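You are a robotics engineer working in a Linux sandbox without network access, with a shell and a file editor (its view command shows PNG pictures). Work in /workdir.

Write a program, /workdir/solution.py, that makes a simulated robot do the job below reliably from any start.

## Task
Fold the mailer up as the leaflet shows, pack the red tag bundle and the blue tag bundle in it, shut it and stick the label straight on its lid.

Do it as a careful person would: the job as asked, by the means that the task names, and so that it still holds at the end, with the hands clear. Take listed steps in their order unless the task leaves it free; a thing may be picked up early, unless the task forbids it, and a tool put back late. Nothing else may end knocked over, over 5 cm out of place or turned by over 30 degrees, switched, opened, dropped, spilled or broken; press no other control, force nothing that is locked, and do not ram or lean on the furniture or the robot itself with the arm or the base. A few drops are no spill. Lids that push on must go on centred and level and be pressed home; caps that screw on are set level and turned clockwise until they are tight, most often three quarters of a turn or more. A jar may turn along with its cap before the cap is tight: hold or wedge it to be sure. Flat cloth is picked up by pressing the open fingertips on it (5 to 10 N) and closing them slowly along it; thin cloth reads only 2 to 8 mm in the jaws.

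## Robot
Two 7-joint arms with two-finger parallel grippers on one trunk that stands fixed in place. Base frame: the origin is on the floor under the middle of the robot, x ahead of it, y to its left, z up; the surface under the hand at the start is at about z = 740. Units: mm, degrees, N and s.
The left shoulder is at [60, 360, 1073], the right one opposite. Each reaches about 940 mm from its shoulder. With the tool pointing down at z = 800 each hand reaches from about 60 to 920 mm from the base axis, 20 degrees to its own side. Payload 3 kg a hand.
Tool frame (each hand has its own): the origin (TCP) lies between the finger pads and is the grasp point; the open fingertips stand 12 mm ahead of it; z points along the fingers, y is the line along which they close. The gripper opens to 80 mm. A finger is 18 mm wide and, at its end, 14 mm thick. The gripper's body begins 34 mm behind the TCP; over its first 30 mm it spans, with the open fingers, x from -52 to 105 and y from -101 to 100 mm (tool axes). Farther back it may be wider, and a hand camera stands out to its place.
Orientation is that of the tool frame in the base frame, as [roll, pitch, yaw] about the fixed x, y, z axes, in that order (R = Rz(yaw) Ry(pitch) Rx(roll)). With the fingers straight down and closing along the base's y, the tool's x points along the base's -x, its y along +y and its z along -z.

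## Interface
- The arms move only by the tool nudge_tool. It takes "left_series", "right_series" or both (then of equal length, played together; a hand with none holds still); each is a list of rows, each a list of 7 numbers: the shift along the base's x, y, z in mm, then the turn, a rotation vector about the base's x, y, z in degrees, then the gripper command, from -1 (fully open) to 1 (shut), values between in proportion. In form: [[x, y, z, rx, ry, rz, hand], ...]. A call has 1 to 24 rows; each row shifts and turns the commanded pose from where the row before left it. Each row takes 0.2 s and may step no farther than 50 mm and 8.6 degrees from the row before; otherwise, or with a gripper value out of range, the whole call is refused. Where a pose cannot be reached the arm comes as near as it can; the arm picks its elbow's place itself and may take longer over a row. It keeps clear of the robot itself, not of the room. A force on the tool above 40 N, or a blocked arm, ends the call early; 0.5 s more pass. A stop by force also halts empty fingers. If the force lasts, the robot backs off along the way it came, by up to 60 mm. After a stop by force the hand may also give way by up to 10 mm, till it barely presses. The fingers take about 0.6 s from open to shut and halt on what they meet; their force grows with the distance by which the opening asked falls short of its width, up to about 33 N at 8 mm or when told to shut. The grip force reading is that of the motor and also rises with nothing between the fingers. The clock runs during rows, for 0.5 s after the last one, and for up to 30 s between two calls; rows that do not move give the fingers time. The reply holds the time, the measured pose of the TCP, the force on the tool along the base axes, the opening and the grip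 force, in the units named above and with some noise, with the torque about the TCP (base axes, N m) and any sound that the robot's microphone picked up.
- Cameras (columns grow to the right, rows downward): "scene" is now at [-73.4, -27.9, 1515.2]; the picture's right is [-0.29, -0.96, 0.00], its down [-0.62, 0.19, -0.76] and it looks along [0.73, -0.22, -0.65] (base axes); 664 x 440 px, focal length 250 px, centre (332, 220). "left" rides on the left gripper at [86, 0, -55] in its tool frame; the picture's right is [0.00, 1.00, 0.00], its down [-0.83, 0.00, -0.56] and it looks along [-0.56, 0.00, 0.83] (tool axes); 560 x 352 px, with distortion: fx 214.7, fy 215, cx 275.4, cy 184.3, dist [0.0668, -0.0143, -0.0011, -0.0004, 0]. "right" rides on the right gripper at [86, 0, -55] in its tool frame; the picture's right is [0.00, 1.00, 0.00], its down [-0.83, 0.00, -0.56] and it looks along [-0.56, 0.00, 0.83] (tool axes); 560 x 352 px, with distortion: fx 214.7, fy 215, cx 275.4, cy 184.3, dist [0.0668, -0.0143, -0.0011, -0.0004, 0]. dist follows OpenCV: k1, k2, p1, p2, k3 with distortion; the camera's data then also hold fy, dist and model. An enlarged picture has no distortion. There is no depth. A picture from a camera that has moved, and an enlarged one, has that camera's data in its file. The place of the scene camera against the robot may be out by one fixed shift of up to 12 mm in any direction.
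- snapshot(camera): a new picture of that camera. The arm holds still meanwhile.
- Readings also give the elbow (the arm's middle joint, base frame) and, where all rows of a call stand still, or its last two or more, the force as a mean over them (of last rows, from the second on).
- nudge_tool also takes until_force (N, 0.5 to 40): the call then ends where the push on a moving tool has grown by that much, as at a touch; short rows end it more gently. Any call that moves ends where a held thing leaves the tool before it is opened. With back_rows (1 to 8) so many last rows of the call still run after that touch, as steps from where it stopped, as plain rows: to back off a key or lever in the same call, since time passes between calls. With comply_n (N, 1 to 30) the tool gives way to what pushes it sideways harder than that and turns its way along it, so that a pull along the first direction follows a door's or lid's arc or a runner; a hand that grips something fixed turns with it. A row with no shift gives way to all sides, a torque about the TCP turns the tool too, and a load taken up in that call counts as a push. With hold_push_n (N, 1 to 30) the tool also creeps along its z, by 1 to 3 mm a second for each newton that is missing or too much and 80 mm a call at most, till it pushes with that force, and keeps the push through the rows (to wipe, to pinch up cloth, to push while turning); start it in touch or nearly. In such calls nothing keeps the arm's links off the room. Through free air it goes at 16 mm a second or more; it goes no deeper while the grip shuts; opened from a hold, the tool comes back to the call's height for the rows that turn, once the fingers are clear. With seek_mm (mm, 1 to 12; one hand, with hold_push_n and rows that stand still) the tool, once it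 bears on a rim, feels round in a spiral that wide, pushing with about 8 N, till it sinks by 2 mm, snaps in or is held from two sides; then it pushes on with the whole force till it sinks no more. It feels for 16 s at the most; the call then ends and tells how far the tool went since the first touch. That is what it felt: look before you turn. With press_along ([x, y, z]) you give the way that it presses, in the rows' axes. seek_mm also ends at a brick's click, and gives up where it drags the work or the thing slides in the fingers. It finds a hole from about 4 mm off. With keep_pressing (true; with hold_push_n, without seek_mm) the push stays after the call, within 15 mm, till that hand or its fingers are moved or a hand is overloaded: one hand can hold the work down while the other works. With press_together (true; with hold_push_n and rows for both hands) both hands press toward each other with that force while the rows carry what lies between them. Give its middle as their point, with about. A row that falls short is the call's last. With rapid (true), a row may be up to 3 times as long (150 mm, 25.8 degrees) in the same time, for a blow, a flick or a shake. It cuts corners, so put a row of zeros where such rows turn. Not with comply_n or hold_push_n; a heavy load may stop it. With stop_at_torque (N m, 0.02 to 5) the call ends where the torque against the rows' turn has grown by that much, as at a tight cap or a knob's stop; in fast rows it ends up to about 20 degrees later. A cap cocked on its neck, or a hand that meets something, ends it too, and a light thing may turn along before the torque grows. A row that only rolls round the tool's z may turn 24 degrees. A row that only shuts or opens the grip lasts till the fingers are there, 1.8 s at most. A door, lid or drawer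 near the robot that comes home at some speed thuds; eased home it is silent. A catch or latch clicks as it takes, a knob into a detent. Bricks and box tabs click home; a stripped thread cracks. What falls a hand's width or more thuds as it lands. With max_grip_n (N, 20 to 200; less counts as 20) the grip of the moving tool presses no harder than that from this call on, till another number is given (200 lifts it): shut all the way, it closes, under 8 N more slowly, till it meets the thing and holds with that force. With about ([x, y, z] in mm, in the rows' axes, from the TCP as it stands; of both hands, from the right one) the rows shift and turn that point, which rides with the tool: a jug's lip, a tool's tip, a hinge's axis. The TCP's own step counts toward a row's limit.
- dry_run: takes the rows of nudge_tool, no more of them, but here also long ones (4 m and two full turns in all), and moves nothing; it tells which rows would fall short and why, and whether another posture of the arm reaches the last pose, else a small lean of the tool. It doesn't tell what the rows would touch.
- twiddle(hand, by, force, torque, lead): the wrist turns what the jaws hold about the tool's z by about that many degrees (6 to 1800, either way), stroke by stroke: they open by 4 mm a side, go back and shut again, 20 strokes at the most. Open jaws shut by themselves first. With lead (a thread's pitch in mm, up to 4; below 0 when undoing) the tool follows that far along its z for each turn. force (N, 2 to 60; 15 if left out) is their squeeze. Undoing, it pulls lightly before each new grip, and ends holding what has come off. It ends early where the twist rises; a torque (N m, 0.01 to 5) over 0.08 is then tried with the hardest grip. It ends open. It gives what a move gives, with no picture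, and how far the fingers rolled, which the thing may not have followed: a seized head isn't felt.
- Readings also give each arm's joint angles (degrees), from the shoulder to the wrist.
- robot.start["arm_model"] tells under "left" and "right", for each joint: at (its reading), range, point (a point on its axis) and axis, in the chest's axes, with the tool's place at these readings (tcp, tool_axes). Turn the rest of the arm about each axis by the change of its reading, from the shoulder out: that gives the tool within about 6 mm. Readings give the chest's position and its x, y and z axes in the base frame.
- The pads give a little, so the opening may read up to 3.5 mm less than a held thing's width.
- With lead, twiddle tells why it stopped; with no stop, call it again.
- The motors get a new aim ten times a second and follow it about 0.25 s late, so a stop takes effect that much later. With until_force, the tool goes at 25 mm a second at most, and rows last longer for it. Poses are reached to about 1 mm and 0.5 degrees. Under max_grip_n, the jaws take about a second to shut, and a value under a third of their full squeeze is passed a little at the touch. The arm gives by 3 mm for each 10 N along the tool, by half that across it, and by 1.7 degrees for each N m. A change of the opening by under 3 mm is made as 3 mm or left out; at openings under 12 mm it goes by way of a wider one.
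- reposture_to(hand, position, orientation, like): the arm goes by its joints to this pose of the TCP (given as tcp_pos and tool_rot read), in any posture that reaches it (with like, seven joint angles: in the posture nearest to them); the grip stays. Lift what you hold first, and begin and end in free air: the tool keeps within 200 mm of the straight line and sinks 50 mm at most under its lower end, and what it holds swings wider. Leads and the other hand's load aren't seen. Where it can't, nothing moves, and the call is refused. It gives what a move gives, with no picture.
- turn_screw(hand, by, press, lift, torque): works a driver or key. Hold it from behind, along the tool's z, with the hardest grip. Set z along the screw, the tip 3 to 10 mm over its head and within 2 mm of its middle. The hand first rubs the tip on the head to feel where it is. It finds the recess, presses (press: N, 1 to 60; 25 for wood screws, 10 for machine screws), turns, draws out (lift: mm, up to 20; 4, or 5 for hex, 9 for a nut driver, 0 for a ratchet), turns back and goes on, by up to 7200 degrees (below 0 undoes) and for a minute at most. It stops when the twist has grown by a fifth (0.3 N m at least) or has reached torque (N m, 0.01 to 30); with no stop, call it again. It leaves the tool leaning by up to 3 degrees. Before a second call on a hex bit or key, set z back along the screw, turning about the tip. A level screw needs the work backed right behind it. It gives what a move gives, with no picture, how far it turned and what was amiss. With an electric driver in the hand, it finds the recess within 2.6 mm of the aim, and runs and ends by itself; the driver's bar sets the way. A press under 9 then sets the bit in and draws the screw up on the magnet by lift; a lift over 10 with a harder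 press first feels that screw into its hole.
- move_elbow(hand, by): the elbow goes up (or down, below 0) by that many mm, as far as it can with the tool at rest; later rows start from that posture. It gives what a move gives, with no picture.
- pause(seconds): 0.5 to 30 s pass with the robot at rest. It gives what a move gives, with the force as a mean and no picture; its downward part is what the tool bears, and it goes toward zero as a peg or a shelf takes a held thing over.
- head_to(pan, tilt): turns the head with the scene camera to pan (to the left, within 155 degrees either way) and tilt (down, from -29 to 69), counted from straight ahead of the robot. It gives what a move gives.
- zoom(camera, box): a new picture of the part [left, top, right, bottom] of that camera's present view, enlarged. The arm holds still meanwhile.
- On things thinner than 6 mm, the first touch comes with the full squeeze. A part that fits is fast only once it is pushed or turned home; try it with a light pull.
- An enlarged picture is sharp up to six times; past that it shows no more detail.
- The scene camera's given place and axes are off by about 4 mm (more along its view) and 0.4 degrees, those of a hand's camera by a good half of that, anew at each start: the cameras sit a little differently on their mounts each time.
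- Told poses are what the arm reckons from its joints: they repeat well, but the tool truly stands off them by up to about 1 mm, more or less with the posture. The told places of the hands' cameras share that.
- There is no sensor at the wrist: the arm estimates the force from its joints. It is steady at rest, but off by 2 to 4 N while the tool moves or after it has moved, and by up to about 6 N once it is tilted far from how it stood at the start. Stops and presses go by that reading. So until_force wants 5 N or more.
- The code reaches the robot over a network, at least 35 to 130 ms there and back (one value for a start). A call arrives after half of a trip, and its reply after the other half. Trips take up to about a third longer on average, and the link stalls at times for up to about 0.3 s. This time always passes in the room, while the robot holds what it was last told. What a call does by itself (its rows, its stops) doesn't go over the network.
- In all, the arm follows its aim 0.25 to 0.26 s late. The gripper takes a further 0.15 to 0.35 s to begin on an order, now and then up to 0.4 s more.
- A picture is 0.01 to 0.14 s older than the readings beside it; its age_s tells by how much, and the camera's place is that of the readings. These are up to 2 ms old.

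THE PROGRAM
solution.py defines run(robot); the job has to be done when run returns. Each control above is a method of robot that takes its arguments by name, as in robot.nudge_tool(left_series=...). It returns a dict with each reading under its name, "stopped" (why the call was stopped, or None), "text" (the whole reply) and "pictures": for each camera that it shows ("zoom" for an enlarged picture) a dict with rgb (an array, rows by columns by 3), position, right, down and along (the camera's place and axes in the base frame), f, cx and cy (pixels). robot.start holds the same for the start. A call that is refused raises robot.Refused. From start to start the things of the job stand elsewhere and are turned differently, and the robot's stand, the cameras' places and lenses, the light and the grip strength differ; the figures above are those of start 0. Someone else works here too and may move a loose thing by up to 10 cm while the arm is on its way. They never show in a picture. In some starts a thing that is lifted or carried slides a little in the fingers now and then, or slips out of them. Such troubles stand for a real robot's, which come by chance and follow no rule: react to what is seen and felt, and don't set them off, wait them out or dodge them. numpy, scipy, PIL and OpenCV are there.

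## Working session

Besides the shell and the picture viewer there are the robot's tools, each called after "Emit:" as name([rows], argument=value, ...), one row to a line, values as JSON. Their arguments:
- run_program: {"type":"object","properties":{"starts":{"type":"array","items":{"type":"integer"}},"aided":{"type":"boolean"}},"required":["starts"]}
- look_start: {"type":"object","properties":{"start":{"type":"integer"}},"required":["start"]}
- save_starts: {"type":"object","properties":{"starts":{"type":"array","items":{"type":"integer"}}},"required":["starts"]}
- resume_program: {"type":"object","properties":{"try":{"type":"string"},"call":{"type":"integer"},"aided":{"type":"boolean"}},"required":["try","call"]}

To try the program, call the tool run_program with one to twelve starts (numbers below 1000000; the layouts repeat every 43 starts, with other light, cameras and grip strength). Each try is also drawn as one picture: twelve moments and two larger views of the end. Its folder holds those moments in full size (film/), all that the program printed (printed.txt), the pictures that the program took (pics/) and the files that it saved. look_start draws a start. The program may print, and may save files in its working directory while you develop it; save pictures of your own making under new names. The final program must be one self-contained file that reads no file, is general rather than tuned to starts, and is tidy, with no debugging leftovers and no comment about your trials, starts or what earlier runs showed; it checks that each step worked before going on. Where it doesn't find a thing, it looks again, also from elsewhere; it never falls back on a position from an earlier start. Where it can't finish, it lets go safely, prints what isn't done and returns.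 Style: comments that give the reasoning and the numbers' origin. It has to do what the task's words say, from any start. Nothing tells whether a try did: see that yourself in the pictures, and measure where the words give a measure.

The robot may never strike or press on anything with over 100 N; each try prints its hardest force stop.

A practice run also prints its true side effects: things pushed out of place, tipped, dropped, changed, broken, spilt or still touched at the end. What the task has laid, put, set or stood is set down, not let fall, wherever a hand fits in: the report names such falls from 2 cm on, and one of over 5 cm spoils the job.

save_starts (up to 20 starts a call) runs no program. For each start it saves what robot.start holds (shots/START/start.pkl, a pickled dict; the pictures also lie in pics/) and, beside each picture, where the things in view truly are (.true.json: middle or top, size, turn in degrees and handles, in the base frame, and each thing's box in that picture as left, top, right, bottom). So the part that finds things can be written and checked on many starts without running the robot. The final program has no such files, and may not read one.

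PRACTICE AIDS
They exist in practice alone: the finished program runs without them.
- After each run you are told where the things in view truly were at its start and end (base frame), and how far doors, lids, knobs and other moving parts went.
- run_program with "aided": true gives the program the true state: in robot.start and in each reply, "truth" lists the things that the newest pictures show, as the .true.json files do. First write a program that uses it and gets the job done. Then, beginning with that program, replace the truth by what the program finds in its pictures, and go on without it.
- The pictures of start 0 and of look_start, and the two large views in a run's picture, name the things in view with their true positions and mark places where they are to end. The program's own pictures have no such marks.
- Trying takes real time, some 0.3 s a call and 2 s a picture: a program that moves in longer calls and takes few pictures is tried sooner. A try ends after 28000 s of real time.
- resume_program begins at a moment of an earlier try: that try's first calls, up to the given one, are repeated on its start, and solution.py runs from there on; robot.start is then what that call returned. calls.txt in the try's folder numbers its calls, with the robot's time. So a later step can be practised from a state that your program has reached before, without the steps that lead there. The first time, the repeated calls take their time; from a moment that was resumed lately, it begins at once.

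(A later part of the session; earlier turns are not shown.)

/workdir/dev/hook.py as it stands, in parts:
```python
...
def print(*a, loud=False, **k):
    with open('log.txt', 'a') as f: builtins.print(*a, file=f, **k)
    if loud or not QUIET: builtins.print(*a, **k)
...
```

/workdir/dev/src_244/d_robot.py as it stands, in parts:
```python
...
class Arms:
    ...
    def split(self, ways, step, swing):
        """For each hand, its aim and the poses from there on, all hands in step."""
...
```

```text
truly, at the start (base frame, mm): mailer middle [529.0, -86.0, 741.0], turned -103.0 degrees; red tag bundle middle [472.0, 291.0, 748.0], turned -146.0 degrees; mailer inside top [533.0, -87.0, 743.0], turned -103.0 degrees; blue tag bundle middle [621.0, 186.0, 748.0], turned -72.0 degrees; label middle [677.0, -467.0, 815.0], turned -72.0 degrees; mailer right wall top middle [495.0, -231.0, 741.0], turned to 0.0 degrees (shut 90.0, open 0.0); mailer right outer wall middle [502.0, -200.0, 741.0], turned to -0.0 degrees (shut 90.0, open 0.0); mailer right inner wall middle [488.0, -261.0, 741.0], turned to 0.0 degrees (shut 90.0, open 0.0); mailer right back ear middle [583.0, -210.0, 741.0], turned to 0.0 degrees (shut 90.0, open 0.0); mailer right front ear middle [425.0, -173.0, 741.0], turned to -0.0 degrees (shut 90.0, open 0.0); mailer right lid wing middle [666.0, -219.0, 741.0], turned to 0.0 degrees (shut 90.0, open 0.0); mailer back wall middle [609.0, -105.0, 741.0], turned to -0.0 degrees (shut 90.0, open 0.0); mailer front wall middle [449.0, -67.0, 741.0], turned to 0.0 degrees (shut 90.0, open 0.0); mailer lid middle [688.0, -123.0, 741.0], turned to -0.0 degrees (shut 90.0, open 0.0); mailer left inner wall middle [570.0, 90.0, 741.0], turned to 0.0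 degrees (shut 90.0, open 0.0); mailer left wall top middle [563.0, 59.0, 741.0], turned to 0.0 degrees (shut 90.0, open 0.0)
truly, at the end (base frame, mm): mailer middle [582.0, -56.0, 741.0], turned -107.0 degrees; red tag bundle middle [577.0, -86.0, 751.0], turned 163.0 degrees; mailer inside top [586.0, -57.0, 743.0], turned -107.0 degrees; blue tag bundle middle [595.0, -29.0, 751.0], turned -14.0 degrees; label middle [577.0, -75.0, 798.0], turned -107.0 degrees; head plate middle [590.0, 447.0, 758.0], turned 0.0 degrees; stripper plate middle [590.0, 525.0, 756.0], turned 0.0 degrees; plate rest middle [590.0, 486.0, 746.0], turned -90.0 degrees; hole punch middle [625.0, 620.0, 770.0], turned -90.0 degrees; mailer right wall top middle [558.0, -138.0, 799.0], turned to 87.4 degrees (shut 90.0, open 0.0); punch block middle [625.0, 620.0, 762.0], turned -90.0 degrees; stop pin middle [670.0, 620.0, 788.0], turned -90.0 degrees; mailer right outer wall middle [557.0, -141.0, 770.0], turned to 89.5 degrees (shut 90.0, open 0.0); mailer right front ear middle [528.0, -129.0, 769.0], turned to 89.5 degrees (shut 90.0, open 0.0); mailer right lid wing middle [561.0, -130.0, 775.0], turned to 88.9 degrees (shut 90.0, open 0.0); mailer right inner wall middle [559.0, -134.0, 771.0], turned to 91.8 degrees (shut 90.0, open 0.0)
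truly, parts that move: mailer right wall top turns from 90 (shut) to 0 (open) degrees: 0 at the start, -2.9 to 93.8 on the way, 87.4 at the end; mailer right outer wall turns from 90 (shut) to 0 (open) degrees: -0 at the start, -6.1 to 90.4 on the way, 89.5 at the end; mailer right inner wall turns from 90 (shut) to 0 (open) degrees: 0 at the start, -2.4 to 110.2 on the way, 91.8 at the end; mailer right back ear turns from 90 (shut) to 0 (open) degrees: 0 at the start, -7.4 to 143 on the way, 89.5 at the end; mailer right front ear turns from 90 (shut) to 0 (open) degrees: -0 at the start, -51.4 to 150 on the way, 89.5 at the end; mailer right lid wing turns from 90 (shut) to 0 (open) degrees: 0 at the start, -1.5 to 157.3 on the way, 88.9 at the end; mailer back wall turns from 90 (shut) to 0 (open) degrees: -0 at the start, -0 to 91.3 on the way, 91 at the end; mailer front wall turns from 90 (shut) to 0 (open) degrees: 0 at the start, 0 to 155.2 on the way, 89.4 at the end

start 562: the program ran to its end; ended at 804 s after 393 calls; force stops 2, the hardest at 40 N; side effects: none; picture: runs/244_start562/film.png
truly, at the start (base frame, mm): mailer middle [592.0, -66.0, 741.0], turned 5.0 degrees; red tag bundle middle [485.0, 238.0, 748.0], turned -124.0 degrees; mailer inside top [592.0, -63.0, 743.0], turned 5.0 degrees; blue tag bundle middle [722.0, 290.0, 748.0], turned -43.0 degrees; label middle [659.0, -448.0, 815.0], turned -98.0 degrees; mailer tuck flap middle [572.0, 173.0, 741.0], turned to -0.0 degrees (shut 90.0, open 0.0); mailer front wall middle [599.0, -148.0, 741.0], turned to 0.0 degrees (shut 90.0, open 0.0); head plate middle [590.0, 447.0, 758.0], turned 0.0 degrees; mailer left front ear middle [491.0, -156.0,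 741.0], turned to -0.0 degrees (shut 90.0, open 0.0); mailer left outer wall middle [476.0, -76.0, 741.0], turned to -0.0 degrees (shut 90.0, open 0.0); mailer lid middle [578.0, 96.0, 741.0], turned to -0.0 degrees (shut 90.0, open 0.0); mailer right front ear middle [707.0, -138.0, 741.0], turned to -0.0 degrees (shut 90.0, open 0.0); plate rest middle [590.0, 486.0, 746.0], turned -90.0 degrees; mailer left wall top middle [444.0, -79.0, 741.0], turned to -0.0 degrees (shut 90.0, open 0.0); mailer right lid wing middle [676.0, 105.0, 741.0], turned to 0.0 degrees (shut 90.0, open 0.0); mailer left inner wall middle [413.0, -82.0, 741.0], turned to -0.0 degrees (shut 90.0, open 0.0)
truly, at the end (base frame, mm): mailer middle [606.0, -56.0, 741.0], turned -113.0 degrees; red tag bundle middle [596.0, -84.0, 751.0], turned -23.0 degrees; mailer inside top [609.0, -57.0, 743.0], turned -113.0 degrees; blue tag bundle middle [622.0, -29.0, 751.0], turned -23.0 degrees; label middle [604.0, -72.0, 798.0], turned -112.0 degrees; head plate middle [590.0, 447.0, 758.0], turned 0.0 degrees; stripper plate middle [590.0, 525.0, 756.0], turned 0.0 degrees; plate rest middle [590.0, 486.0, 746.0], turned -90.0 degrees; hole punch middle [625.0, 620.0, 770.0], turned -90.0 degrees; punch block middle [625.0, 620.0, 762.0], turned -90.0 degrees; stop pin middle [670.0, 620.0, 788.0], turned -90.0 degrees; mailer right wall top middle [573.0, -135.0, 798.0], turned to 90.9 degrees (shut 90.0, open 0.0); label feeder middle [699.0, -453.0, 777.0], turned -98.0 degrees; mailer right outer wall middle [571.0, -138.0, 770.0], turned to 89.5 degrees (shut 90.0, open 0.0); mailer right front ear middle [544.0, -123.0, 769.0], turned to 89.5 degrees (shut 90.0, open 0.0); mailer right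 lid wing middle [576.0, -128.0, 775.0], turned to 88.9 degrees (shut 90.0, open 0.0)
truly, parts that move: mailer tuck flap turns from 90 (shut) to 0 (open) degrees: -0 at the start, -15.9 to 116.2 on the way, 88 at the end; mailer front wall turns from 90 (shut) to 0 (open) degrees: 0 at the start, 0 to 158.9 on the way, 89.4 at the end; mailer left front ear turns from 90 (shut) to 0 (open) degrees: -0 at the start, -63.8 to 153 on the way, 89.5 at the end; mailer left outer wall turns from 90 (shut) to 0 (open) degrees: -0 at the start, -5 to 90.4 on the way, 89.5 at the end; mailer lid turns from 90 (shut) to 0 (open) degrees: -0 at the start, -46.5 to 91.5 on the way, 91.5 at the end; mailer right front ear turns from 90 (shut) to 0 (open) degrees: -0 at the start, -63.8 to 148.6 on the way, 89.5 at the end; mailer left wall top turns from 90 (shut) to 0 (open) degrees: -0 at the start, -2.2 to 99.4 on the way, 89.1 at the end; mailer right lid wing turns from 90 (shut) to 0 (open) degrees: 0 at the start, -1.3 to 156.5 on the way, 88.9 at the end

start 563: the program ran to its end; ended at 736 s after 355 calls; force stops 2, the hardest at 40 N; side effects: none; picture: runs/244_start563/film.png
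truly, at the start (base frame, mm): mailer middle [590.0, -105.0, 741.0], turned -78.0 degrees; red tag bundle middle [648.0, 121.0, 748.0], turned 127.0 degrees; mailer inside top [594.0, -104.0, 743.0], turned -78.0 degrees; blue tag bundle middle [782.0, 101.0, 748.0], turned -89.0 degrees; label middle [657.0, -557.0, 815.0], turned -91.0 degrees; mailer right inner wall middle [628.0, -281.0, 741.0], turned to 0.0 degrees (shut 90.0, open 0.0); head plate middle [690.0, 347.0, 758.0], turned 0.0 degrees; mailer right wall top middle [621.0, -251.0, 741.0], turned to 0.0 degrees (shut 90.0, open 0.0); mailer left inner wall middle [553.0, 71.0, 741.0], turned to 0.0 degrees (shut 90.0, open 0.0); mailer right front ear middle [533.0, -228.0, 741.0], turned to -0.0 degrees (shut 90.0, open 0.0); mailer right outer wall middle [614.0, -219.0, 741.0], turned to -0.0 degrees (shut 90.0, open 0.0); mailer left wall top middle [559.0, 41.0, 741.0], turned to 0.0 degrees (shut 90.0, open 0.0); mailer left back ear middle [647.0, 18.0, 741.0], turned to 0.0 degrees (shut 90.0, open 0.0); plate rest middle [690.0, 386.0, 746.0], turned -90.0 degrees; mailer left outer wall middle [566.0, 10.0, 741.0], turned to -0.0 degrees (shut 90.0, open 0.0); label feeder middle [697.0, -558.0, 777.0], turned -91.0 degrees
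truly, at the end (base frame, mm): mailer middle [607.0, -60.0, 741.0], turned -113.0 degrees; red tag bundle middle [598.0, -90.0, 751.0], turned 155.0 degrees; mailer inside top [611.0, -62.0, 743.0], turned -113.0 degrees; blue tag bundle middle [623.0, -34.0, 751.0], turned -22.0 degrees; label middle [598.0, -79.0, 798.0], turned -114.0 degrees; hole punch middle [636.0, 520.0, 770.0], turned -90.0 degrees; hole punch middle [680.0, 520.0, 770.0], turned -90.0 degrees; mailer right wall top middle [574.0, -138.0, 799.0], turned to 88.0 degrees (shut 90.0, open 0.0); stripper plate middle [690.0, 425.0, 756.0], turned 0.0 degrees; hole punch middle [725.0, 520.0, 770.0], turned -90.0 degrees; mailer right outer wall middle [572.0, -141.0, 770.0], turned to 89.5 degrees (shut 90.0, open 0.0); mailer right front ear middle [546.0, -126.0, 769.0], turned to 89.5 degrees (shut 90.0, open 0.0); mailer right lid wing middle [578.0, -132.0, 775.0], turned to 88.9 degrees (shut 90.0, open 0.0); mailer right inner wall middle [575.0, -135.0, 771.0], turned to 91.3 degrees (shut 90.0, open 0.0); mailer right back ear middle [601.0, -150.0, 768.0], turned to 89.5 degrees (shut 90.0, open 0.0); plate rest middle [690.0, 386.0, 746.0], turned -90.0 degrees
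truly, parts that move: mailer right inner wall turns from 90 (shut) to 0 (open) degrees: 0 at the start, -2.2 to 101.9 on the way, 91.3 at the end; mailer right wall top turns from 90 (shut) to 0 (open) degrees: 0 at the start, -2.7 to 93.9 on the way, 88 at the end; mailer left inner wall turns from 90 (shut) to 0 (open) degrees: 0 at the start, -2.2 to 108.9 on the way, 87.3 at the end; mailer right front ear turns from 90 (shut) to 0 (open) degrees: -0 at the start, -53.5 to 146.6 on the way, 89.5 at the end; mailer right outer wall turns from 90 (shut) to 0 (open) degrees: -0 at the start, -5.9 to 90.4 on the way, 89.5 at the end; mailer left wall top turns from 90 (shut) to 0 (open) degrees: 0 at the start, -2.7 to 99.5 on the way, 92 at the end; mailer left back ear turns from 90 (shut) to 0 (open) degrees: 0 at the start, -1.1 to 142.2 on the way, 89.5 at the end; mailer left outer wall turns from 90 (shut) to 0 (open) degrees: -0 at the start, -5.9 to 90.4 on the way, 89.5 at the end

start 564: the program ran to its end; ended at 740 s after 362 calls; force stops 0; side effects: none; picture: runs/244_start564/film.png
truly, at the start (base frame, mm): mailer middle [506.0, -82.0, 741.0], turned -97.0 degrees; red tag bundle middle [572.0, 227.0, 748.0], turned -21.0 degrees; mailer inside top [510.0, -83.0, 743.0], turned -97.0 degrees; blue tag bundle middle [689.0, 254.0, 748.0], turned -158.0 degrees; label middle [613.0, -294.0, 815.0], turned -110.0 degrees; label feeder middle [651.0, -307.0, 777.0], turned -110.0 degrees; mailer right back ear middle [572.0, -201.0, 741.0], turned to 0.0 degrees (shut 90.0, open 0.0); mailer right lid wing middle [656.0, -201.0, 741.0], turned to 0.0 degrees (shut 90.0, open 0.0); mailer right outer wall middle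 [491.0, -198.0, 741.0], turned to -0.0 degrees (shut 90.0, open 0.0); mailer right wall top middle [487.0, -230.0, 741.0], turned to 0.0 degrees (shut 90.0, open 0.0); mailer right inner wall middle [482.0, -261.0, 741.0], turned to 0.0 degrees (shut 90.0, open 0.0); mailer back wall middle [588.0, -93.0, 741.0], turned to -0.0 degrees (shut 90.0, open 0.0); mailer lid middle [668.0, -104.0, 741.0], turned to -0.0 degrees (shut 90.0, open 0.0); mailer right front ear middle [411.0, -179.0, 741.0], turned to -0.0 degrees (shut 90.0, open 0.0); mailer left inner wall middle [529.0, 96.0, 741.0], turned to 0.0 degrees (shut 90.0, open 0.0); mailer tuck flap middle [744.0, -114.0, 741.0], turned to -0.0 degrees (shut 90.0, open 0.0)
truly, at the end (base frame, mm): label middle [638.0, -301.0, 815.0], turned -109.0 degrees; head plate middle [590.0, 497.0, 758.0], turned 0.0 degrees; label feeder middle [651.0, -307.0, 777.0], turned -110.0 degrees; stripper plate middle [590.0, 575.0, 756.0], turned 0.0 degrees; plate rest middle [590.0, 536.0, 746.0], turned -90.0 degrees; hole punch middle [535.0, 670.0, 770.0], turned -90.0 degrees; hole punch middle [580.0, 670.0, 770.0], turned -90.0 degrees; hole punch middle [625.0, 670.0, 770.0], turned -90.0 degrees; stop pin middle [670.0, 670.0, 788.0], turned -90.0 degrees; punch block middle [625.0, 670.0, 762.0], turned -90.0 degrees; mailer right wall top middle [559.0, -82.0, 799.0], turned to 88.6 degrees (shut 90.0, open 0.0); stop pin middle [715.0, 670.0, 788.0], turned -90.0 degrees; mailer right outer wall middle [558.0, -85.0, 770.0], turned to 89.5 degrees (shut 90.0, open 0.0); mailer right lid wing middle [562.0, -75.0, 775.0], turned to 88.9 degrees (shut 90.0, open 0.0); mailer right inner wall middle [560.0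, -78.0, 771.0], turned to 90.7 degrees (shut 90.0, open 0.0)
truly, parts that move: mailer right back ear turns from 90 (shut) to 0 (open) degrees: 0 at the start, -7 to 139.3 on the way, 89.5 at the end; mailer right lid wing turns from 90 (shut) to 0 (open) degrees: 0 at the start, -1.3 to 157.8 on the way, 88.9 at the end; mailer right outer wall turns from 90 (shut) to 0 (open) degrees: -0 at the start, -5.7 to 90.4 on the way, 89.5 at the end; mailer right wall top turns from 90 (shut) to 0 (open) degrees: 0 at the start, -2.6 to 97.8 on the way, 88.6 at the end; mailer right inner wall turns from 90 (shut) to 0 (open) degrees: 0 at the start, -2.1 to 101.5 on the way, 90.7 at the end; mailer back wall turns from 90 (shut) to 0 (open) degrees: -0 at the start, -0 to 91.3 on the way, 91 at the end; mailer lid turns from 90 (shut) to 0 (open) degrees: -0 at the start, -46.5 to 91.5 on the way, 91.4 at the end; mailer right front ear turns from 90 (shut) to 0 (open) degrees: -0 at the start, -72.5 to 149.4 on the way, 89.5 at the end
Stopped: the label is nowhere to be seen. Not done: the label.

start 565: the program ran to its end; ended at 787 s after 396 calls; force stops 1, the hardest at 40 N; side effects: none; picture: runs/244_start565/film.png
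truly, at the start (base frame, mm): mailer middle [514.0, -87.0, 741.0], turned 114.0 degrees; red tag bundle middle [412.0, 217.0, 748.0], turned 177.0 degrees; mailer inside top [510.0, -89.0, 743.0], turned 114.0 degrees; blue tag bundle middle [592.0, 102.0, 748.0], turned 129.0 degrees; label middle [405.0, -515.0, 815.0], turned -73.0 degrees; mailer left lid wing middle [405.0, -243.0, 741.0], turned to 0.0 degrees (shut 90.0, open 0.0); mailer left back ear middle [485.0, -219.0, 741.0], turned to 0.0 degrees (shut 90.0, open 0.0); mailer left wall top middle [575.0, -223.0, 741.0], turned to 0.0 degrees (shut 90.0, open 0.0); mailer left inner wall middle [588.0, -251.0, 741.0], turned to 0.0 degrees (shut 90.0, open 0.0); mailer left outer wall middle [562.0, -194.0, 741.0], turned to -0.0 degrees (shut 90.0, open 0.0); mailer lid middle [365.0, -154.0, 741.0], turned to -0.0 degrees (shut 90.0, open 0.0); mailer back wall middle [439.0, -121.0, 741.0], turned to -0.0 degrees (shut 90.0, open 0.0); label feeder middle [444.0, -503.0, 777.0], turned -73.0 degrees; mailer tuck flap middle [295.0, -186.0, 741.0], turned to -0.0 degrees (shut 90.0, open 0.0); mailer left front ear middle [633.0, -153.0, 741.0], turned to -0.0 degrees (shut 90.0, open 0.0); mailer right inner wall middle [440.0, 77.0, 741.0], turned to 0.0 degrees (shut 90.0, open 0.0)
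truly, at the end (base frame, mm): mailer middle [557.0, -63.0, 741.0], turned -107.0 degrees; red tag bundle middle [553.0, -92.0, 751.0], turned 162.0 degrees; mailer inside top [561.0, -64.0, 743.0], turned -107.0 degrees; blue tag bundle middle [572.0, -35.0, 751.0], turned 163.0 degrees; label middle [558.0, -82.0, 798.0], turned -108.0 degrees; hole punch middle [480.0, 570.0, 770.0], turned -90.0 degrees; hole punch middle [525.0, 570.0, 770.0], turned -90.0 degrees; stripper plate middle [490.0, 475.0, 756.0], turned 0.0 degrees; stop pin middle [570.0, 570.0, 788.0], turned -90.0 degrees; head plate middle [490.0, 397.0, 758.0], turned 0.0 degrees; label feeder middle [444.0, -503.0, 777.0], turned -73.0 degrees; plate rest middle [490.0, 436.0, 746.0], turned -90.0 degrees; punch block middle [525.0, 570.0, 762.0], turned -90.0 degrees; stop pin middle [615.0, 570.0, 788.0], turned -90.0 degrees; mailer right wall top middle [532.0, -144.0, 799.0], turned to 89.5 degrees (shut 90.0, open 0.0); mailer right outer wall middle [531.0, -147.0, 770.0], turned to 89.5 degrees (shut 90.0, open 0.0)
truly, parts that move: mailer left lid wing turns from 90 (shut) to 0 (open) degrees: 0 at the start, -1.5 to 157.2 on the way, 88.9 at the end; mailer left back ear turns from 90 (shut) to 0 (open) degrees: 0 at the start, -1.2 to 135.8 on the way, 89.5 at the end; mailer left wall top turns from 90 (shut) to 0 (open) degrees: 0 at the start, -1.7 to 99.3 on the way, 90.2 at the end; mailer left inner wall turns from 90 (shut) to 0 (open) degrees: 0 at the start, -1.4 to 100.2 on the way, 89.1 at the end; mailer left outer wall turns from 90 (shut) to 0 (open) degrees: -0 at the start, -5.2 to 90.4 on the way, 89.5 at the end; mailer lid turns from 90 (shut) to 0 (open)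 degrees: -0 at the start, -46.4 to 91.5 on the way, 91.5 at the end; mailer back wall turns from 90 (shut) to 0 (open) degrees: -0 at the start, -0 to 91.3 on the way, 91 at the end; mailer tuck flap turns from 90 (shut) to 0 (open) degrees: -0 at the start, -15.7 to 119 on the way, 88 at the end

start 566: the program ran to its end; ended at 673 s after 330 calls; force stops 0; side effects: none; picture: runs/244_start566/film.png
truly, at the start (base frame, mm): mailer middle [459.0, -136.0, 741.0], turned -71.0 degrees; red tag bundle middle [502.0, 280.0, 748.0], turned -11.0 degrees; mailer inside top [463.0, -135.0, 743.0], turned -71.0 degrees; blue tag bundle middle [687.0, 122.0, 748.0], turned -141.0 degrees; label middle [555.0, -458.0, 815.0], turned -71.0 degrees; mailer left back ear middle [502.0, -7.0, 741.0], turned to 0.0 degrees (shut 90.0, open 0.0); mailer left inner wall middle [402.0, 35.0, 741.0], turned to 0.0 degrees (shut 90.0, open 0.0); mailer left wall top middle [412.0, 5.0, 741.0], turned to 0.0 degrees (shut 90.0, open 0.0); mailer left outer wall middle [422.0, -25.0, 741.0], turned to -0.0 degrees (shut 90.0, open 0.0); mailer left lid wing middle [584.0, 9.0, 741.0], turned to 0.0 degrees (shut 90.0, open 0.0); label feeder middle [594.0, -445.0, 777.0], turned -71.0 degrees; mailer right inner wall middle [516.0, -307.0, 741.0], turned to 0.0 degrees (shut 90.0, open 0.0); mailer right wall top middle [506.0, -277.0, 741.0], turned to 0.0 degrees (shut 90.0, open 0.0); mailer right outer wall middle [496.0, -247.0, 741.0], turned to -0.0 degrees (shut 90.0, open 0.0); mailer right front ear middle [417.0, -265.0, 741.0], turned to -0.0 degrees (shut 90.0, open 0.0); mailer left front ear middle [348.0, -59.0, 741.0], turned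 to -0.0 degrees (shut 90.0, open 0.0)
truly, at the end (base frame, mm): mailer middle [582.0, -62.0, 741.0], turned -108.0 degrees; red tag bundle middle [578.0, -92.0, 751.0], turned -19.0 degrees; mailer inside top [585.0, -63.0, 743.0], turned -108.0 degrees; blue tag bundle middle [596.0, -36.0, 751.0], turned -18.0 degrees; label middle [572.0, -453.0, 815.0], turned -70.0 degrees; mailer right wall top middle [555.0, -143.0, 799.0], turned to 89.9 degrees (shut 90.0, open 0.0); mailer right front ear middle [526.0, -133.0, 769.0], turned to 89.5 degrees (shut 90.0, open 0.0); mailer right lid wing middle [558.0, -136.0, 775.0], turned to 88.9 degrees (shut 90.0, open 0.0); mailer right outer wall middle [554.0, -146.0, 770.0], turned to 89.5 degrees (shut 90.0, open 0.0); mailer right inner wall middle [556.0, -139.0, 771.0], turned to 89.4 degrees (shut 90.0, open 0.0); mailer lid middle [582.0, -62.0, 796.0], turned to 91.5 degrees (shut 90.0, open 0.0); mailer front wall middle [530.0, -45.0, 770.0], turned to 89.4 degrees (shut 90.0, open 0.0); mailer tuck flap middle [533.0, -46.0, 769.0], turned to 88.0 degrees (shut 90.0, open 0.0); mailer right back ear middle [583.0, -152.0, 768.0], turned to 89.5 degrees (shut 90.0, open 0.0); mailer back wall middle [632.0, -79.0, 770.0], turned to 91.0 degrees (shut 90.0, open 0.0); mailer left wall top middle [609.0, 19.0, 799.0], turned to 89.2 degrees (shut 90.0, open 0.0)
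truly, parts that move: mailer left back ear turns from 90 (shut) to 0 (open) degrees: 0 at the start, -1.2 to 141.5 on the way, 89.5 at the end; mailer left inner wall turns from 90 (shut) to 0 (open) degrees: 0 at the start, -3.1 to 110.3 on the way, 90.1 at the end; mailer left wall top turns from 90 (shut) to 0 (open) degrees: 0 at the start, -3.6 to 99.4 on the way, 89.2 at the end; mailer left outer wall turns from 90 (shut) to 0 (open) degrees: -0 at the start, -7.2 to 90.5 on the way, 89.5 at the end; mailer left lid wing turns from 90 (shut) to 0 (open) degrees: 0 at the start, -1.3 to 160 on the way, 89.2 at the end; mailer right inner wall turns from 90 (shut) to 0 (open) degrees: 0 at the start, -2.1 to 102.1 on the way, 89.4 at the end; mailer right wall top turns from 90 (shut) to 0 (open) degrees: 0 at the start, -2.5 to 93.6 on the way, 89.9 at the end; mailer right outer wall turns from 90 (shut) to 0 (open) degrees: -0 at the start, -5.6 to 90.4 on the way, 89.5 at the end
Stopped: the label does not show in the hand. Not done: the label.
```

```bash
cd /workdir; cmp solution.py dev/plain_244.py && echo same; cat src/f_finish.py | sed -n 95,232p; for s in 564 566; do echo == $s; tail -48 runs/244_start$s/calls.txt | tr '\n' ';'; echo; ls runs/244_start$s/pics | tail -18 | tr '\n' ' '; done
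```

```text
same
        arms, box, bent = self.arms, self.box, 120
        pull, first = lambda lid: span(box, lid, 60, 9, 80, -15), 102 - self.folds['lid']
        arms.swing_to('right', pull(114).raised(70), (18, 32, 0, 92, 16, 60, -65))
        arms.go('right', [pull(first).raised(40)] + [pull(lid) for lid in (first, *steps(first, 43, 5))])
        arms.go('right', [span(box, 42, 45, opening=80), span(box, 42, 45)])
        arms.go('right', [span(box, np.interp(tuck, (45, bent), (42, 35)), tuck) for tuck in steps(45, bent, 6)])
        arms.go('right', [span(box, lid, bent) for lid in steps(35, 21, 2)])
        # The flap's tip is 13 mm in. The front finger swings off it while the rear one takes the lid on down.
        press = lambda lid: span(box, lid, bent, opening=np.interp(lid, (4, 12), (20, 54)),
                                 roll=np.interp(lid, (2, 15, 21), (0, -18, 12)))
        arms.go('right', [press(21)] * 2 + [press(lid) for lid in (*steps(21, 15, 1.5), *steps(15, -4, 2))])
        arms.go('right', press(0).raised(15))

    def shut(self):
        arms = self.arms
        for _ in range(3):
            self.anchor()
            jammed = True
            with contextlib.suppress(Trouble):
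                self.lower_lid()
                jammed = False
            arms.go('right', [arms.aim['right'].opened(70).raised(z) for z in (0, 0, 150)])
            self.weigh_anchor()
            self.rest('left')
            arms.go('right', [self.over_flap('right', 230)] * 2)
            # A lid whose flap has missed springs far up. The last 10 degrees do not show in the outline.
            view = arms.look('right')
            fit = max((Fit([view], MAILER, self.box, {**self.folds, 'lid': lid, 'tuck': 90}, {'lid': 15, 'tuck': 15})
                       for lid in (80, 60, 40, 20)), key=Fit.merit)
            self.box, self.folds = fit.frame, fit.folds
            if self.folds['lid'] > 72 and not jammed:
                self.folds.update(lid=90, tuck=90)
                return
        raise Trouble('the lid does not stay shut')

    def find_label(self):
        """Look at the label from above; if it is not there, look for it anew."""
        for _ in range(2):
            self.rest('right')
            # The room's wall may be 125 mm from the label, so the hand stays within the feeder's own outline.
            self.arms.go('right', [Pose(self.label(0, 0, 200) + 45 * Y, downward(-Y, Y, 15), 80)] * 2)
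            found = see_label(self.arms.look('right'), self.edge)
            self.rest('right')
            if found:
                self.label = found
                return
            self.seek_label()

    def take_label(self):
        """Lift the label's free end on the lower pad till it lies flat there, pinch it and peel the label off."""
        arms, roll = self.arms, 30
        lift = lambda fold, opening: label_end(self.label, FEEDER_HEIGHT, fold, roll, opening)
        for _ in range(4):
            self.find_label()
            outside = lift(-15, 60).shifted(self.label.way(0, -25))
            arms.swing_to('right', outside.raised(55), arms.roomy_posture('right', outside.raised(35)))
            check = fit_label(arms.look('right'), self.label, FEEDER_HEIGHT)
            if check.support < 10 or check.frame.gap(self.label, 40) > 10:      # it has been moved meanwhile
                continue
            arms.settle('right', outside)
            arms.go('right', [lift(fold, 60) for fold in (-15, *steps(-15, 90 - roll, 8))], step=8)
            arms.go('right', [lift(90 - roll, opening) for opening in inching(60, 0)])
            arms.go('right', [label_slope(self.label, FEEDER_HEIGHT, slope, roll) for slope in (22, 35, 50)], step=5)
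            arms.go('right', [arms.aim['right'].shifted(self.label.way(0, -15, z)) for z in (25, 25)], step=10)
            view = arms.look('right')
            bed = np.array([self.label(x, y, FEEDER_HEIGHT) for x in range(-20, 21, 5) for y in range(10, 36, 5)])
            if view.sample(view.paper, view.project(bed)).mean() < .4:
                return
        raise Trouble('the label does not come off the feeder')

    def label_place(self):
        return Frame(*self.box(LABEL_X, DEPTH - LID / 2)[:2], self.box.yaw)

    def sight_label(self):
        """Measure the box and how the label sits in the pinch, both in one picture from the left hand."""
        arms = self.arms
        # Its face is square to that camera, with the table behind it.
        shown = Pose((max(430, self.edge + 70), -130, TABLE + 200), downward(-X, -Y, 40), 0)
        arms.swing_to('right', shown, AT_REST)
        for aside in (30, 90):
            arms.go('left', [Pose(shown.place + (aside, 150, 130), downward(Y, Y, 15), 80)] * 2)
            # Seen as if the hand held it flat on the table, it is measured like anything that lies there.
            view = self.measure('left').views[0].carried(arms.pose('right'), label_slope(Frame(0, 0, 0), 0, 0, 90))
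            fit = max((fit_label(view, Frame(-40 * sin(skew), 40 * cos(skew) - 40, skew), 0) for skew in (0, -18, 18)),
                      key=lambda fit: fit.support)
            if fit.support >= 15:
                self.rest('left')
                return fit
        raise Trouble('the label does not show in the hand')

    def bring_label(self):
        """Hold the label over its place. Gives the frame to lay it in, the most roll, and how it is held."""
        arms = self.arms
        for _ in range(3):
            # The hand makes up for what the label has slid and turned in the pinch.
            held = self.sight_label().frame
            x, y, _ = held.to_own(Z * TABLE - Y * 42.5)
            goal = Frame(*self.label_place()(x, 0)[:2], self.box.yaw)
            pitch, deeper = LABEL_PITCH - wrap(held.yaw), y + 42.5
            roll = np.interp(pitch, (-70, -45), (48, 58))       # the low side of the hand just clears the table
            over = label_slope(goal, LID_TOP + 30, 32, roll, pitch, deeper)
            arms.swing_to('right', over.raised(45), arms.roomy_posture('right', over))
            arms.go('right', [over] * 2)
            if self.unmoved('right'):
                return goal, roll, pitch, deeper
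            arms.go('right', over.raised(100))
        raise Trouble('the box does not stay in its place')

    def stick_label(self):
        """Touch the lid with the label's far edge, roll the label down on it and get the pad off the glue."""
        arms, (goal, most, pitch, deeper) = self.arms, self.bring_label()
        slope = lambda z, angle: label_slope(goal, LID_TOP + z, angle, most, pitch, deeper)

        def end(fold, roll, opening, z=0, share=1):
            return label_end(goal, LID_TOP + z, fold, roll, opening, pitch, deeper * share)

        # Until its far part lies on the lid, the label would turn on an opened pad. Bent this steeply, it gets
        # there as soon as the back of the lower finger does, whose corner is 11 mm from the bend.
        steep = np.clip(np.degrees(np.arctan2(FINGER, 11 - deeper)), 50, 85)
        arms.settle('right', slope(15, 37))
        bends = ((38, 9), (19 + steep / 2, 5), (steep, 2), (steep, -1))
        arms.go('right', [slope(0, angle) for angle in steps(40, 20, 3)]
                + [end(fold, min(90 - fold, most), 0, z) for fold, z in bends], step=3, swing=4)
        # The glue holds on the pad about as well as on the lid. So the hand stands up until the free fingertip
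        # holds the label down, and only then does the other finger draw away.
        rising = lambda t: end(steep + (28 - steep) * t, 90 - steep + (steep - 95.5) * t, 40, 0, 1 - t)
        arms.go('right', [end(steep, 90 - steep, opening, -.5) for opening in inching(0, 40)]
                + [rising(t) for t in steps(0, 1, .1)])
        holding = arms.aim['right']
        away = holding.axes[:, 1] * np.sign(holding.axes[:, 1] @ goal.way(0, -1))
        arms.go('right', [holding.shifted(away * (opening - 40) / 2).opened(opening)
                          for opening in (*steps(40, 70, 3), 70, 70)])
        arms.go('right', [arms.aim['right'].raised(z) for z in (10, 25, 55, 85)])

    def smooth_label(self):
        """Press the label on at six places, with about 10 N each."""
        arms = self.arms
        above = lambda: self.over_flap('right', 170).shifted(self.box.way(-80, 0))
== 564
315 645.3 s nudge_tool;316 647.3 s nudge_tool;317 651.1 s nudge_tool;318 652.0 s nudge_tool;319 654.6 s nudge_tool;320 656.0 s nudge_tool;321 659.0 s reposture_to;322 660.8 s nudge_tool;323 660.9 s snapshot;324 663.1 s reposture_to;325 666.3 s nudge_tool;326 666.4 s snapshot;327 669.9 s reposture_to;328 672.2 s reposture_to;329 672.3 s snapshot;330 673.5 s nudge_tool;331 676.9 s nudge_tool;332 682.3 s nudge_tool;333 687.7 s nudge_tool;334 690.7 s nudge_tool;335 693.7 s nudge_tool;336 695.1 s nudge_tool;337 695.2 s snapshot;338 697.3 s reposture_to;339 700.5 s nudge_tool;340 700.5 s snapshot;341 704.0 s reposture_to;342 705.4 s reposture_to;343 706.8 s reposture_to;344 706.9 s zoom;345 709.5 s reposture_to;346 712.5 s nudge_tool;347 712.5 s snapshot;348 715.0 s reposture_to;349 717.6 s reposture_to;350 720.6 s nudge_tool;351 720.7 s snapshot;352 723.4 s reposture_to;353 725.5 s reposture_to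;354 727.6 s nudge_tool;355 727.7 s snapshot;356 729.6 s reposture_to;357 731.6 s reposture_to;358 733.4 s nudge_tool;359 733.5 s snapshot;360 735.2 s reposture_to;361 738.5 s nudge_tool;362 740.5 s nudge_tool;
373_right.json 373_right.png 377_right.json 377_right.png 385_right.json 385_right.png 388_right.json 388_right.png 392_zoom.json 392_zoom.png 396_left.json 396_left.png 400_right.json 400_right.png 404_left.json 404_left.png 408_right.json 408_right.png == 566
283 570.7 s nudge_tool;284 572.1 s nudge_tool;285 573.6 s nudge_tool;286 575.6 s nudge_tool;287 576.8 s nudge_tool;288 576.8 s snapshot;289 579.3 s reposture_to;290 582.1 s reposture_to;291 585.4 s nudge_tool;292 585.4 s snapshot;293 588.7 s nudge_tool;294 591.6 s reposture_to;295 592.8 s nudge_tool;296 592.9 s snapshot;297 594.9 s nudge_tool;298 596.6 s reposture_to;299 600.6 s nudge_tool;300 602.2 s nudge_tool;301 605.9 s nudge_tool;302 607.9 s nudge_tool;303 611.6 s nudge_tool;304 612.4 s nudge_tool;305 615.5 s nudge_tool;306 616.8 s nudge_tool;307 619.7 s reposture_to;308 621.4 s nudge_tool;309 621.5 s snapshot;310 623.8 s reposture_to;311 627.7 s nudge_tool;312 627.8 s snapshot;313 631.6 s reposture_to;314 635.4 s reposture_to;315 635.4 s snapshot;316 636.7 s nudge_tool;317 640.0 s nudge_tool;318 645.4 s nudge_tool;319 650.7 s nudge_tool;320 653.7 s nudge_tool;321 656.6 s nudge_tool;322 658.0 s nudge_tool;323 658.0 s snapshot;324 663.2 s reposture_to;325 666.5 s nudge_tool;326 666.5 s snapshot;327 668.1 s nudge_tool;328 668.1 s snapshot;329 670.4 s nudge_tool;330 672.9 s nudge_tool;
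332_left.json 332_left.png 336_right.json 336_right.png 340_right.json 340_right.png 354_right.json 354_right.png 357_right.json 357_right.png 360_right.json 360_right.png 369_right.json 369_right.png 372_left.json 372_left.png 374_left.json 374_left.png 
```

```bash
cd /workdir; grep -n -i "label\|feeder" src/[a-d]_*.py; sed -n '/^def see_label/,/^def see_[a-k]/p' src/c_vision.py | head -70; cat dev/lastpics.py
```

```text
src/a_geometry.py:1:"""Fold a die-cut mailer, pack two tag bundles in it, shut it and stick the label on its lid.
src/a_geometry.py:4:wings, the bundles, the lid with its tuck flap, the label.
src/b_card.py:96:LABEL = Shape([oblong(-30, 30, -42.5, 42.5)], (0,), level_pose)     # its text reads upright from -y
src/b_card.py:98:FEEDER_HEIGHT = 75.0
src/c_vision.py:208:    labels, count = ndimage.label(mask)
src/c_vision.py:210:        (x, y), (a, b), yaw = cv2.minAreaRect(MAP[labels == k][:, :2].astype(np.float32))
src/c_vision.py:232:    """x of the nearest point of the leaflet, the one white patch much larger than the label; or infinity."""
src/c_vision.py:235:    labels, count = ndimage.label(ndimage.binary_opening(white, np.ones((3, 3))))
src/c_vision.py:236:    return min([np.inf, *(MAP[labels == k][:, 0].min() for k in range(1, count + 1)
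src/c_vision.py:237:                          if (labels == k).sum() * CELL ** 2 > 12000)])
src/c_vision.py:242:    mask = getattr(view, colour) & (view.value > 45)      # the feeder's dark sides are bluish
src/c_vision.py:258:def fit_label(view, frame, z):
src/c_vision.py:259:    return Fit([view], LABEL, frame, {'z': z}, None,
src/c_vision.py:263:def see_label(view, edge):
src/c_vision.py:264:    """Frame of the label, with its free end toward -y; or None. It is the white oblong on a near-black block."""
src/c_vision.py:265:    value, paper, other = (view.from_above(image, FEEDER_HEIGHT) for image in (view.value, view.paper, ~view.green))
src/c_vision.py:270:    best, most = None, .57      # the label scores about 0.7, other white things beside dark ones up to 0.5
src/c_vision.py:271:    for yaw in range(-150, -29, 4):     # the feeder faces whoever works here
src/c_vision.py:274:        # The block's top shows beside the label's fixed half and beyond that end.
src/c_vision.py:281:    return best and fit_label(view, best, FEEDER_HEIGHT).frame
def see_label(view, edge):
    """Frame of the label, with its free end toward -y; or None. It is the white oblong on a near-black block."""
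    value, paper, other = (view.from_above(image, FEEDER_HEIGHT) for image in (view.value, view.paper, ~view.green))
    paper = cv2.morphologyEx(paper, cv2.MORPH_CLOSE, np.ones((5, 5), np.uint8))     # closes over print
    paper *= (MAP[..., 0] > edge) & (MAP[..., 1] < 0)       # on the table, and on the right hand's side
    around = MAP[:71, :71] - MAP[35, 35]
    mean = lambda image, part: cv2.filter2D(image.astype(np.float32), -1, part / part.sum())
    best, most = None, .57      # the label scores about 0.7, other white things beside dark ones up to 0.5
    for yaw in range(-150, -29, 4):     # the feeder faces whoever works here
        x, y, _ = np.moveaxis(around @ Frame(0, 0, yaw).axes, -1, 0)
        face = (abs(x) < 28) & (abs(y) < 40)
        # The block's top shows beside the label's fixed half and beyond that end.
        parts = [(abs(x - 43) < 10) & (abs(y - 42) < 42), (abs(x + 43) < 10) & (abs(y - 42) < 42),
                 (abs(x) < 53) & (abs(y - 66) < 19)]
        light = mean(value, face) + 1
        score = mean(paper, face) * np.min([mean(other, part) * (1 - mean(value, part) / light) for part in parts], 0)
        if score.max() > most:
            best, most = Frame(*MAP.reshape(-1, 3)[score.argmax(), :2], yaw), score.max()
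    return best and fit_label(view, best, FEEDER_HEIGHT).frame


def see_blank(view, edge):
import sys,glob
from PIL import Image, ImageDraw
runs=sys.argv[2:]; W,H=420,264
im=Image.new('RGB',(W*3,H*((len(runs)+2)//3)))
for k,r in enumerate(runs):
    f=sorted(glob.glob(r+'/pics/*_right.png'))[-1]; p=Image.open(f).convert('RGB').crop((115,130,435,331)).resize((W,H),Image.LANCZOS)
    ImageDraw.Draw(p).text((4,4),r.split('/')[-1],fill=(255,255,0)); im.paste(p,(W*(k%3),H*(k//3)))
im.save(sys.argv[1])
```

```bash
cd /workdir; python3 - <<'P'
from PIL import Image, ImageDraw
fs=['564/pics/377_right','564/pics/385_right','564/pics/388_right','566/pics/360_right','566/pics/369_right','566/pics/372_left']
import glob
print([f.split('/')[-1] for f in sorted(glob.glob('runs/244_start561/pics/*.png'))[-8:]])
ok=sorted(glob.glob('runs/244_start561/pics/*.png'))[-6:-3]
W,H=560,352
im=Image.new('RGB',(W*3,H*3))
for k,f in enumerate(['runs/244_start'+f+'.png' for f in fs]+ok):
    p=Image.open(f).convert('RGB').resize((W,H)); ImageDraw.Draw(p).text((4,4),f[5:],fill=(255,255,0)); im.paste(p,(W*(k%3),H*(k//3)))
im.save('t.png')
P
sed -n 1,52p src/f_finish.py
```

```text
['357_right.png', '360_right.png', '363_right.png', '372_right.png', '375_left.png', '379_right.png', '390_right.png', '400_right.png']


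# ------------------------------------------------------------------ shutting and labelling

def lid_lines(lid, tuck):
    """(y, z) of the tuck flap's crease and the directions of lid and flap, with the lid `lid` degrees open."""
    along_lid, along_flap = np.array([-cos(lid), sin(lid)]), np.array([-cos(lid - tuck), sin(lid - tuck)])
    return np.array([DEPTH, RIM]) + LID * along_lid, along_lid, along_flap


def flap_pinch(box, lid, tuck, opening=0, distance=40):
    crease, _, along_flap = lid_lines(lid, tuck)
    y, z = crease + distance * along_flap
    return Section(box(20, 0), box.way(0, -1), box.way(1, 0)).pose(-y, z, 90 - lid + tuck, opening, pitch=10)


def span(box, lid, tuck, on_lid=40, opening=None, roll=None):
    """The rear fingertip on the lid, `on_lid` from the flap's crease, and the front one 25 mm down the flap."""
    crease, along_lid, along_flap = lid_lines(lid, tuck)
    rear = crease - on_lid * along_lid + HALF_CARD * along_lid[::-1] * (1, -1)
    gap = rear - (crease + 25 * along_flap + HALF_CARD * along_flap[::-1] * (1, -1))
    opening = np.hypot(*gap) if opening is None else opening
    roll = np.degrees(np.arctan2(gap[1], gap[0])) if roll is None else roll
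    return Section(box(0, 0), box.way(0, -1), box.way(1, 0)).pose(
        -rear[0], rear[1], roll, opening, -opening / 2, TIP + 9 * sin(12), pitch=12)


LABEL_PITCH = -45   # the wrist leans to the left: off the wall, and bent enough however the feeder is turned
LABEL_X = 20.5      # the leaflet shows the label this far right of the lid's middle
LID_TOP = RIM + HALF_CARD


def label_end(frame, z, fold, roll, opening=0, pitch=LABEL_PITCH, deeper=0):
    """The lower pad under the free end of a label that lies at height z and is bent up by `fold`.

    The label bends 28 mm from that end, which rests 11 mm up the pad, or so much `deeper`.
    """
    section = Section(frame(0, -14.2, z - HALF_CARD), frame.way(0, 1), frame.way(1, 0))
    return section.arc(28.3, fold, -roll, opening, -opening / 2, TIP - 11 - deeper, pitch)


def label_slope(frame, z, slope, roll, pitch=LABEL_PITCH, deeper=0):
    """The same pinch on a label that touches only with its far edge and rises from there by `slope`."""
    section = Section(frame(0, 42.5, z - HALF_CARD), frame.way(0, 1), frame.way(1, 0))
    return section.arc(85, slope, -roll, 0, 0, TIP - 11 - deeper, pitch)


def inching(start, end):
    """Openings for rows in which one pad has to stay put: the fingers may lag the arm by 0.75 s."""
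    return np.repeat(steps(start, end, 4), 4)
```

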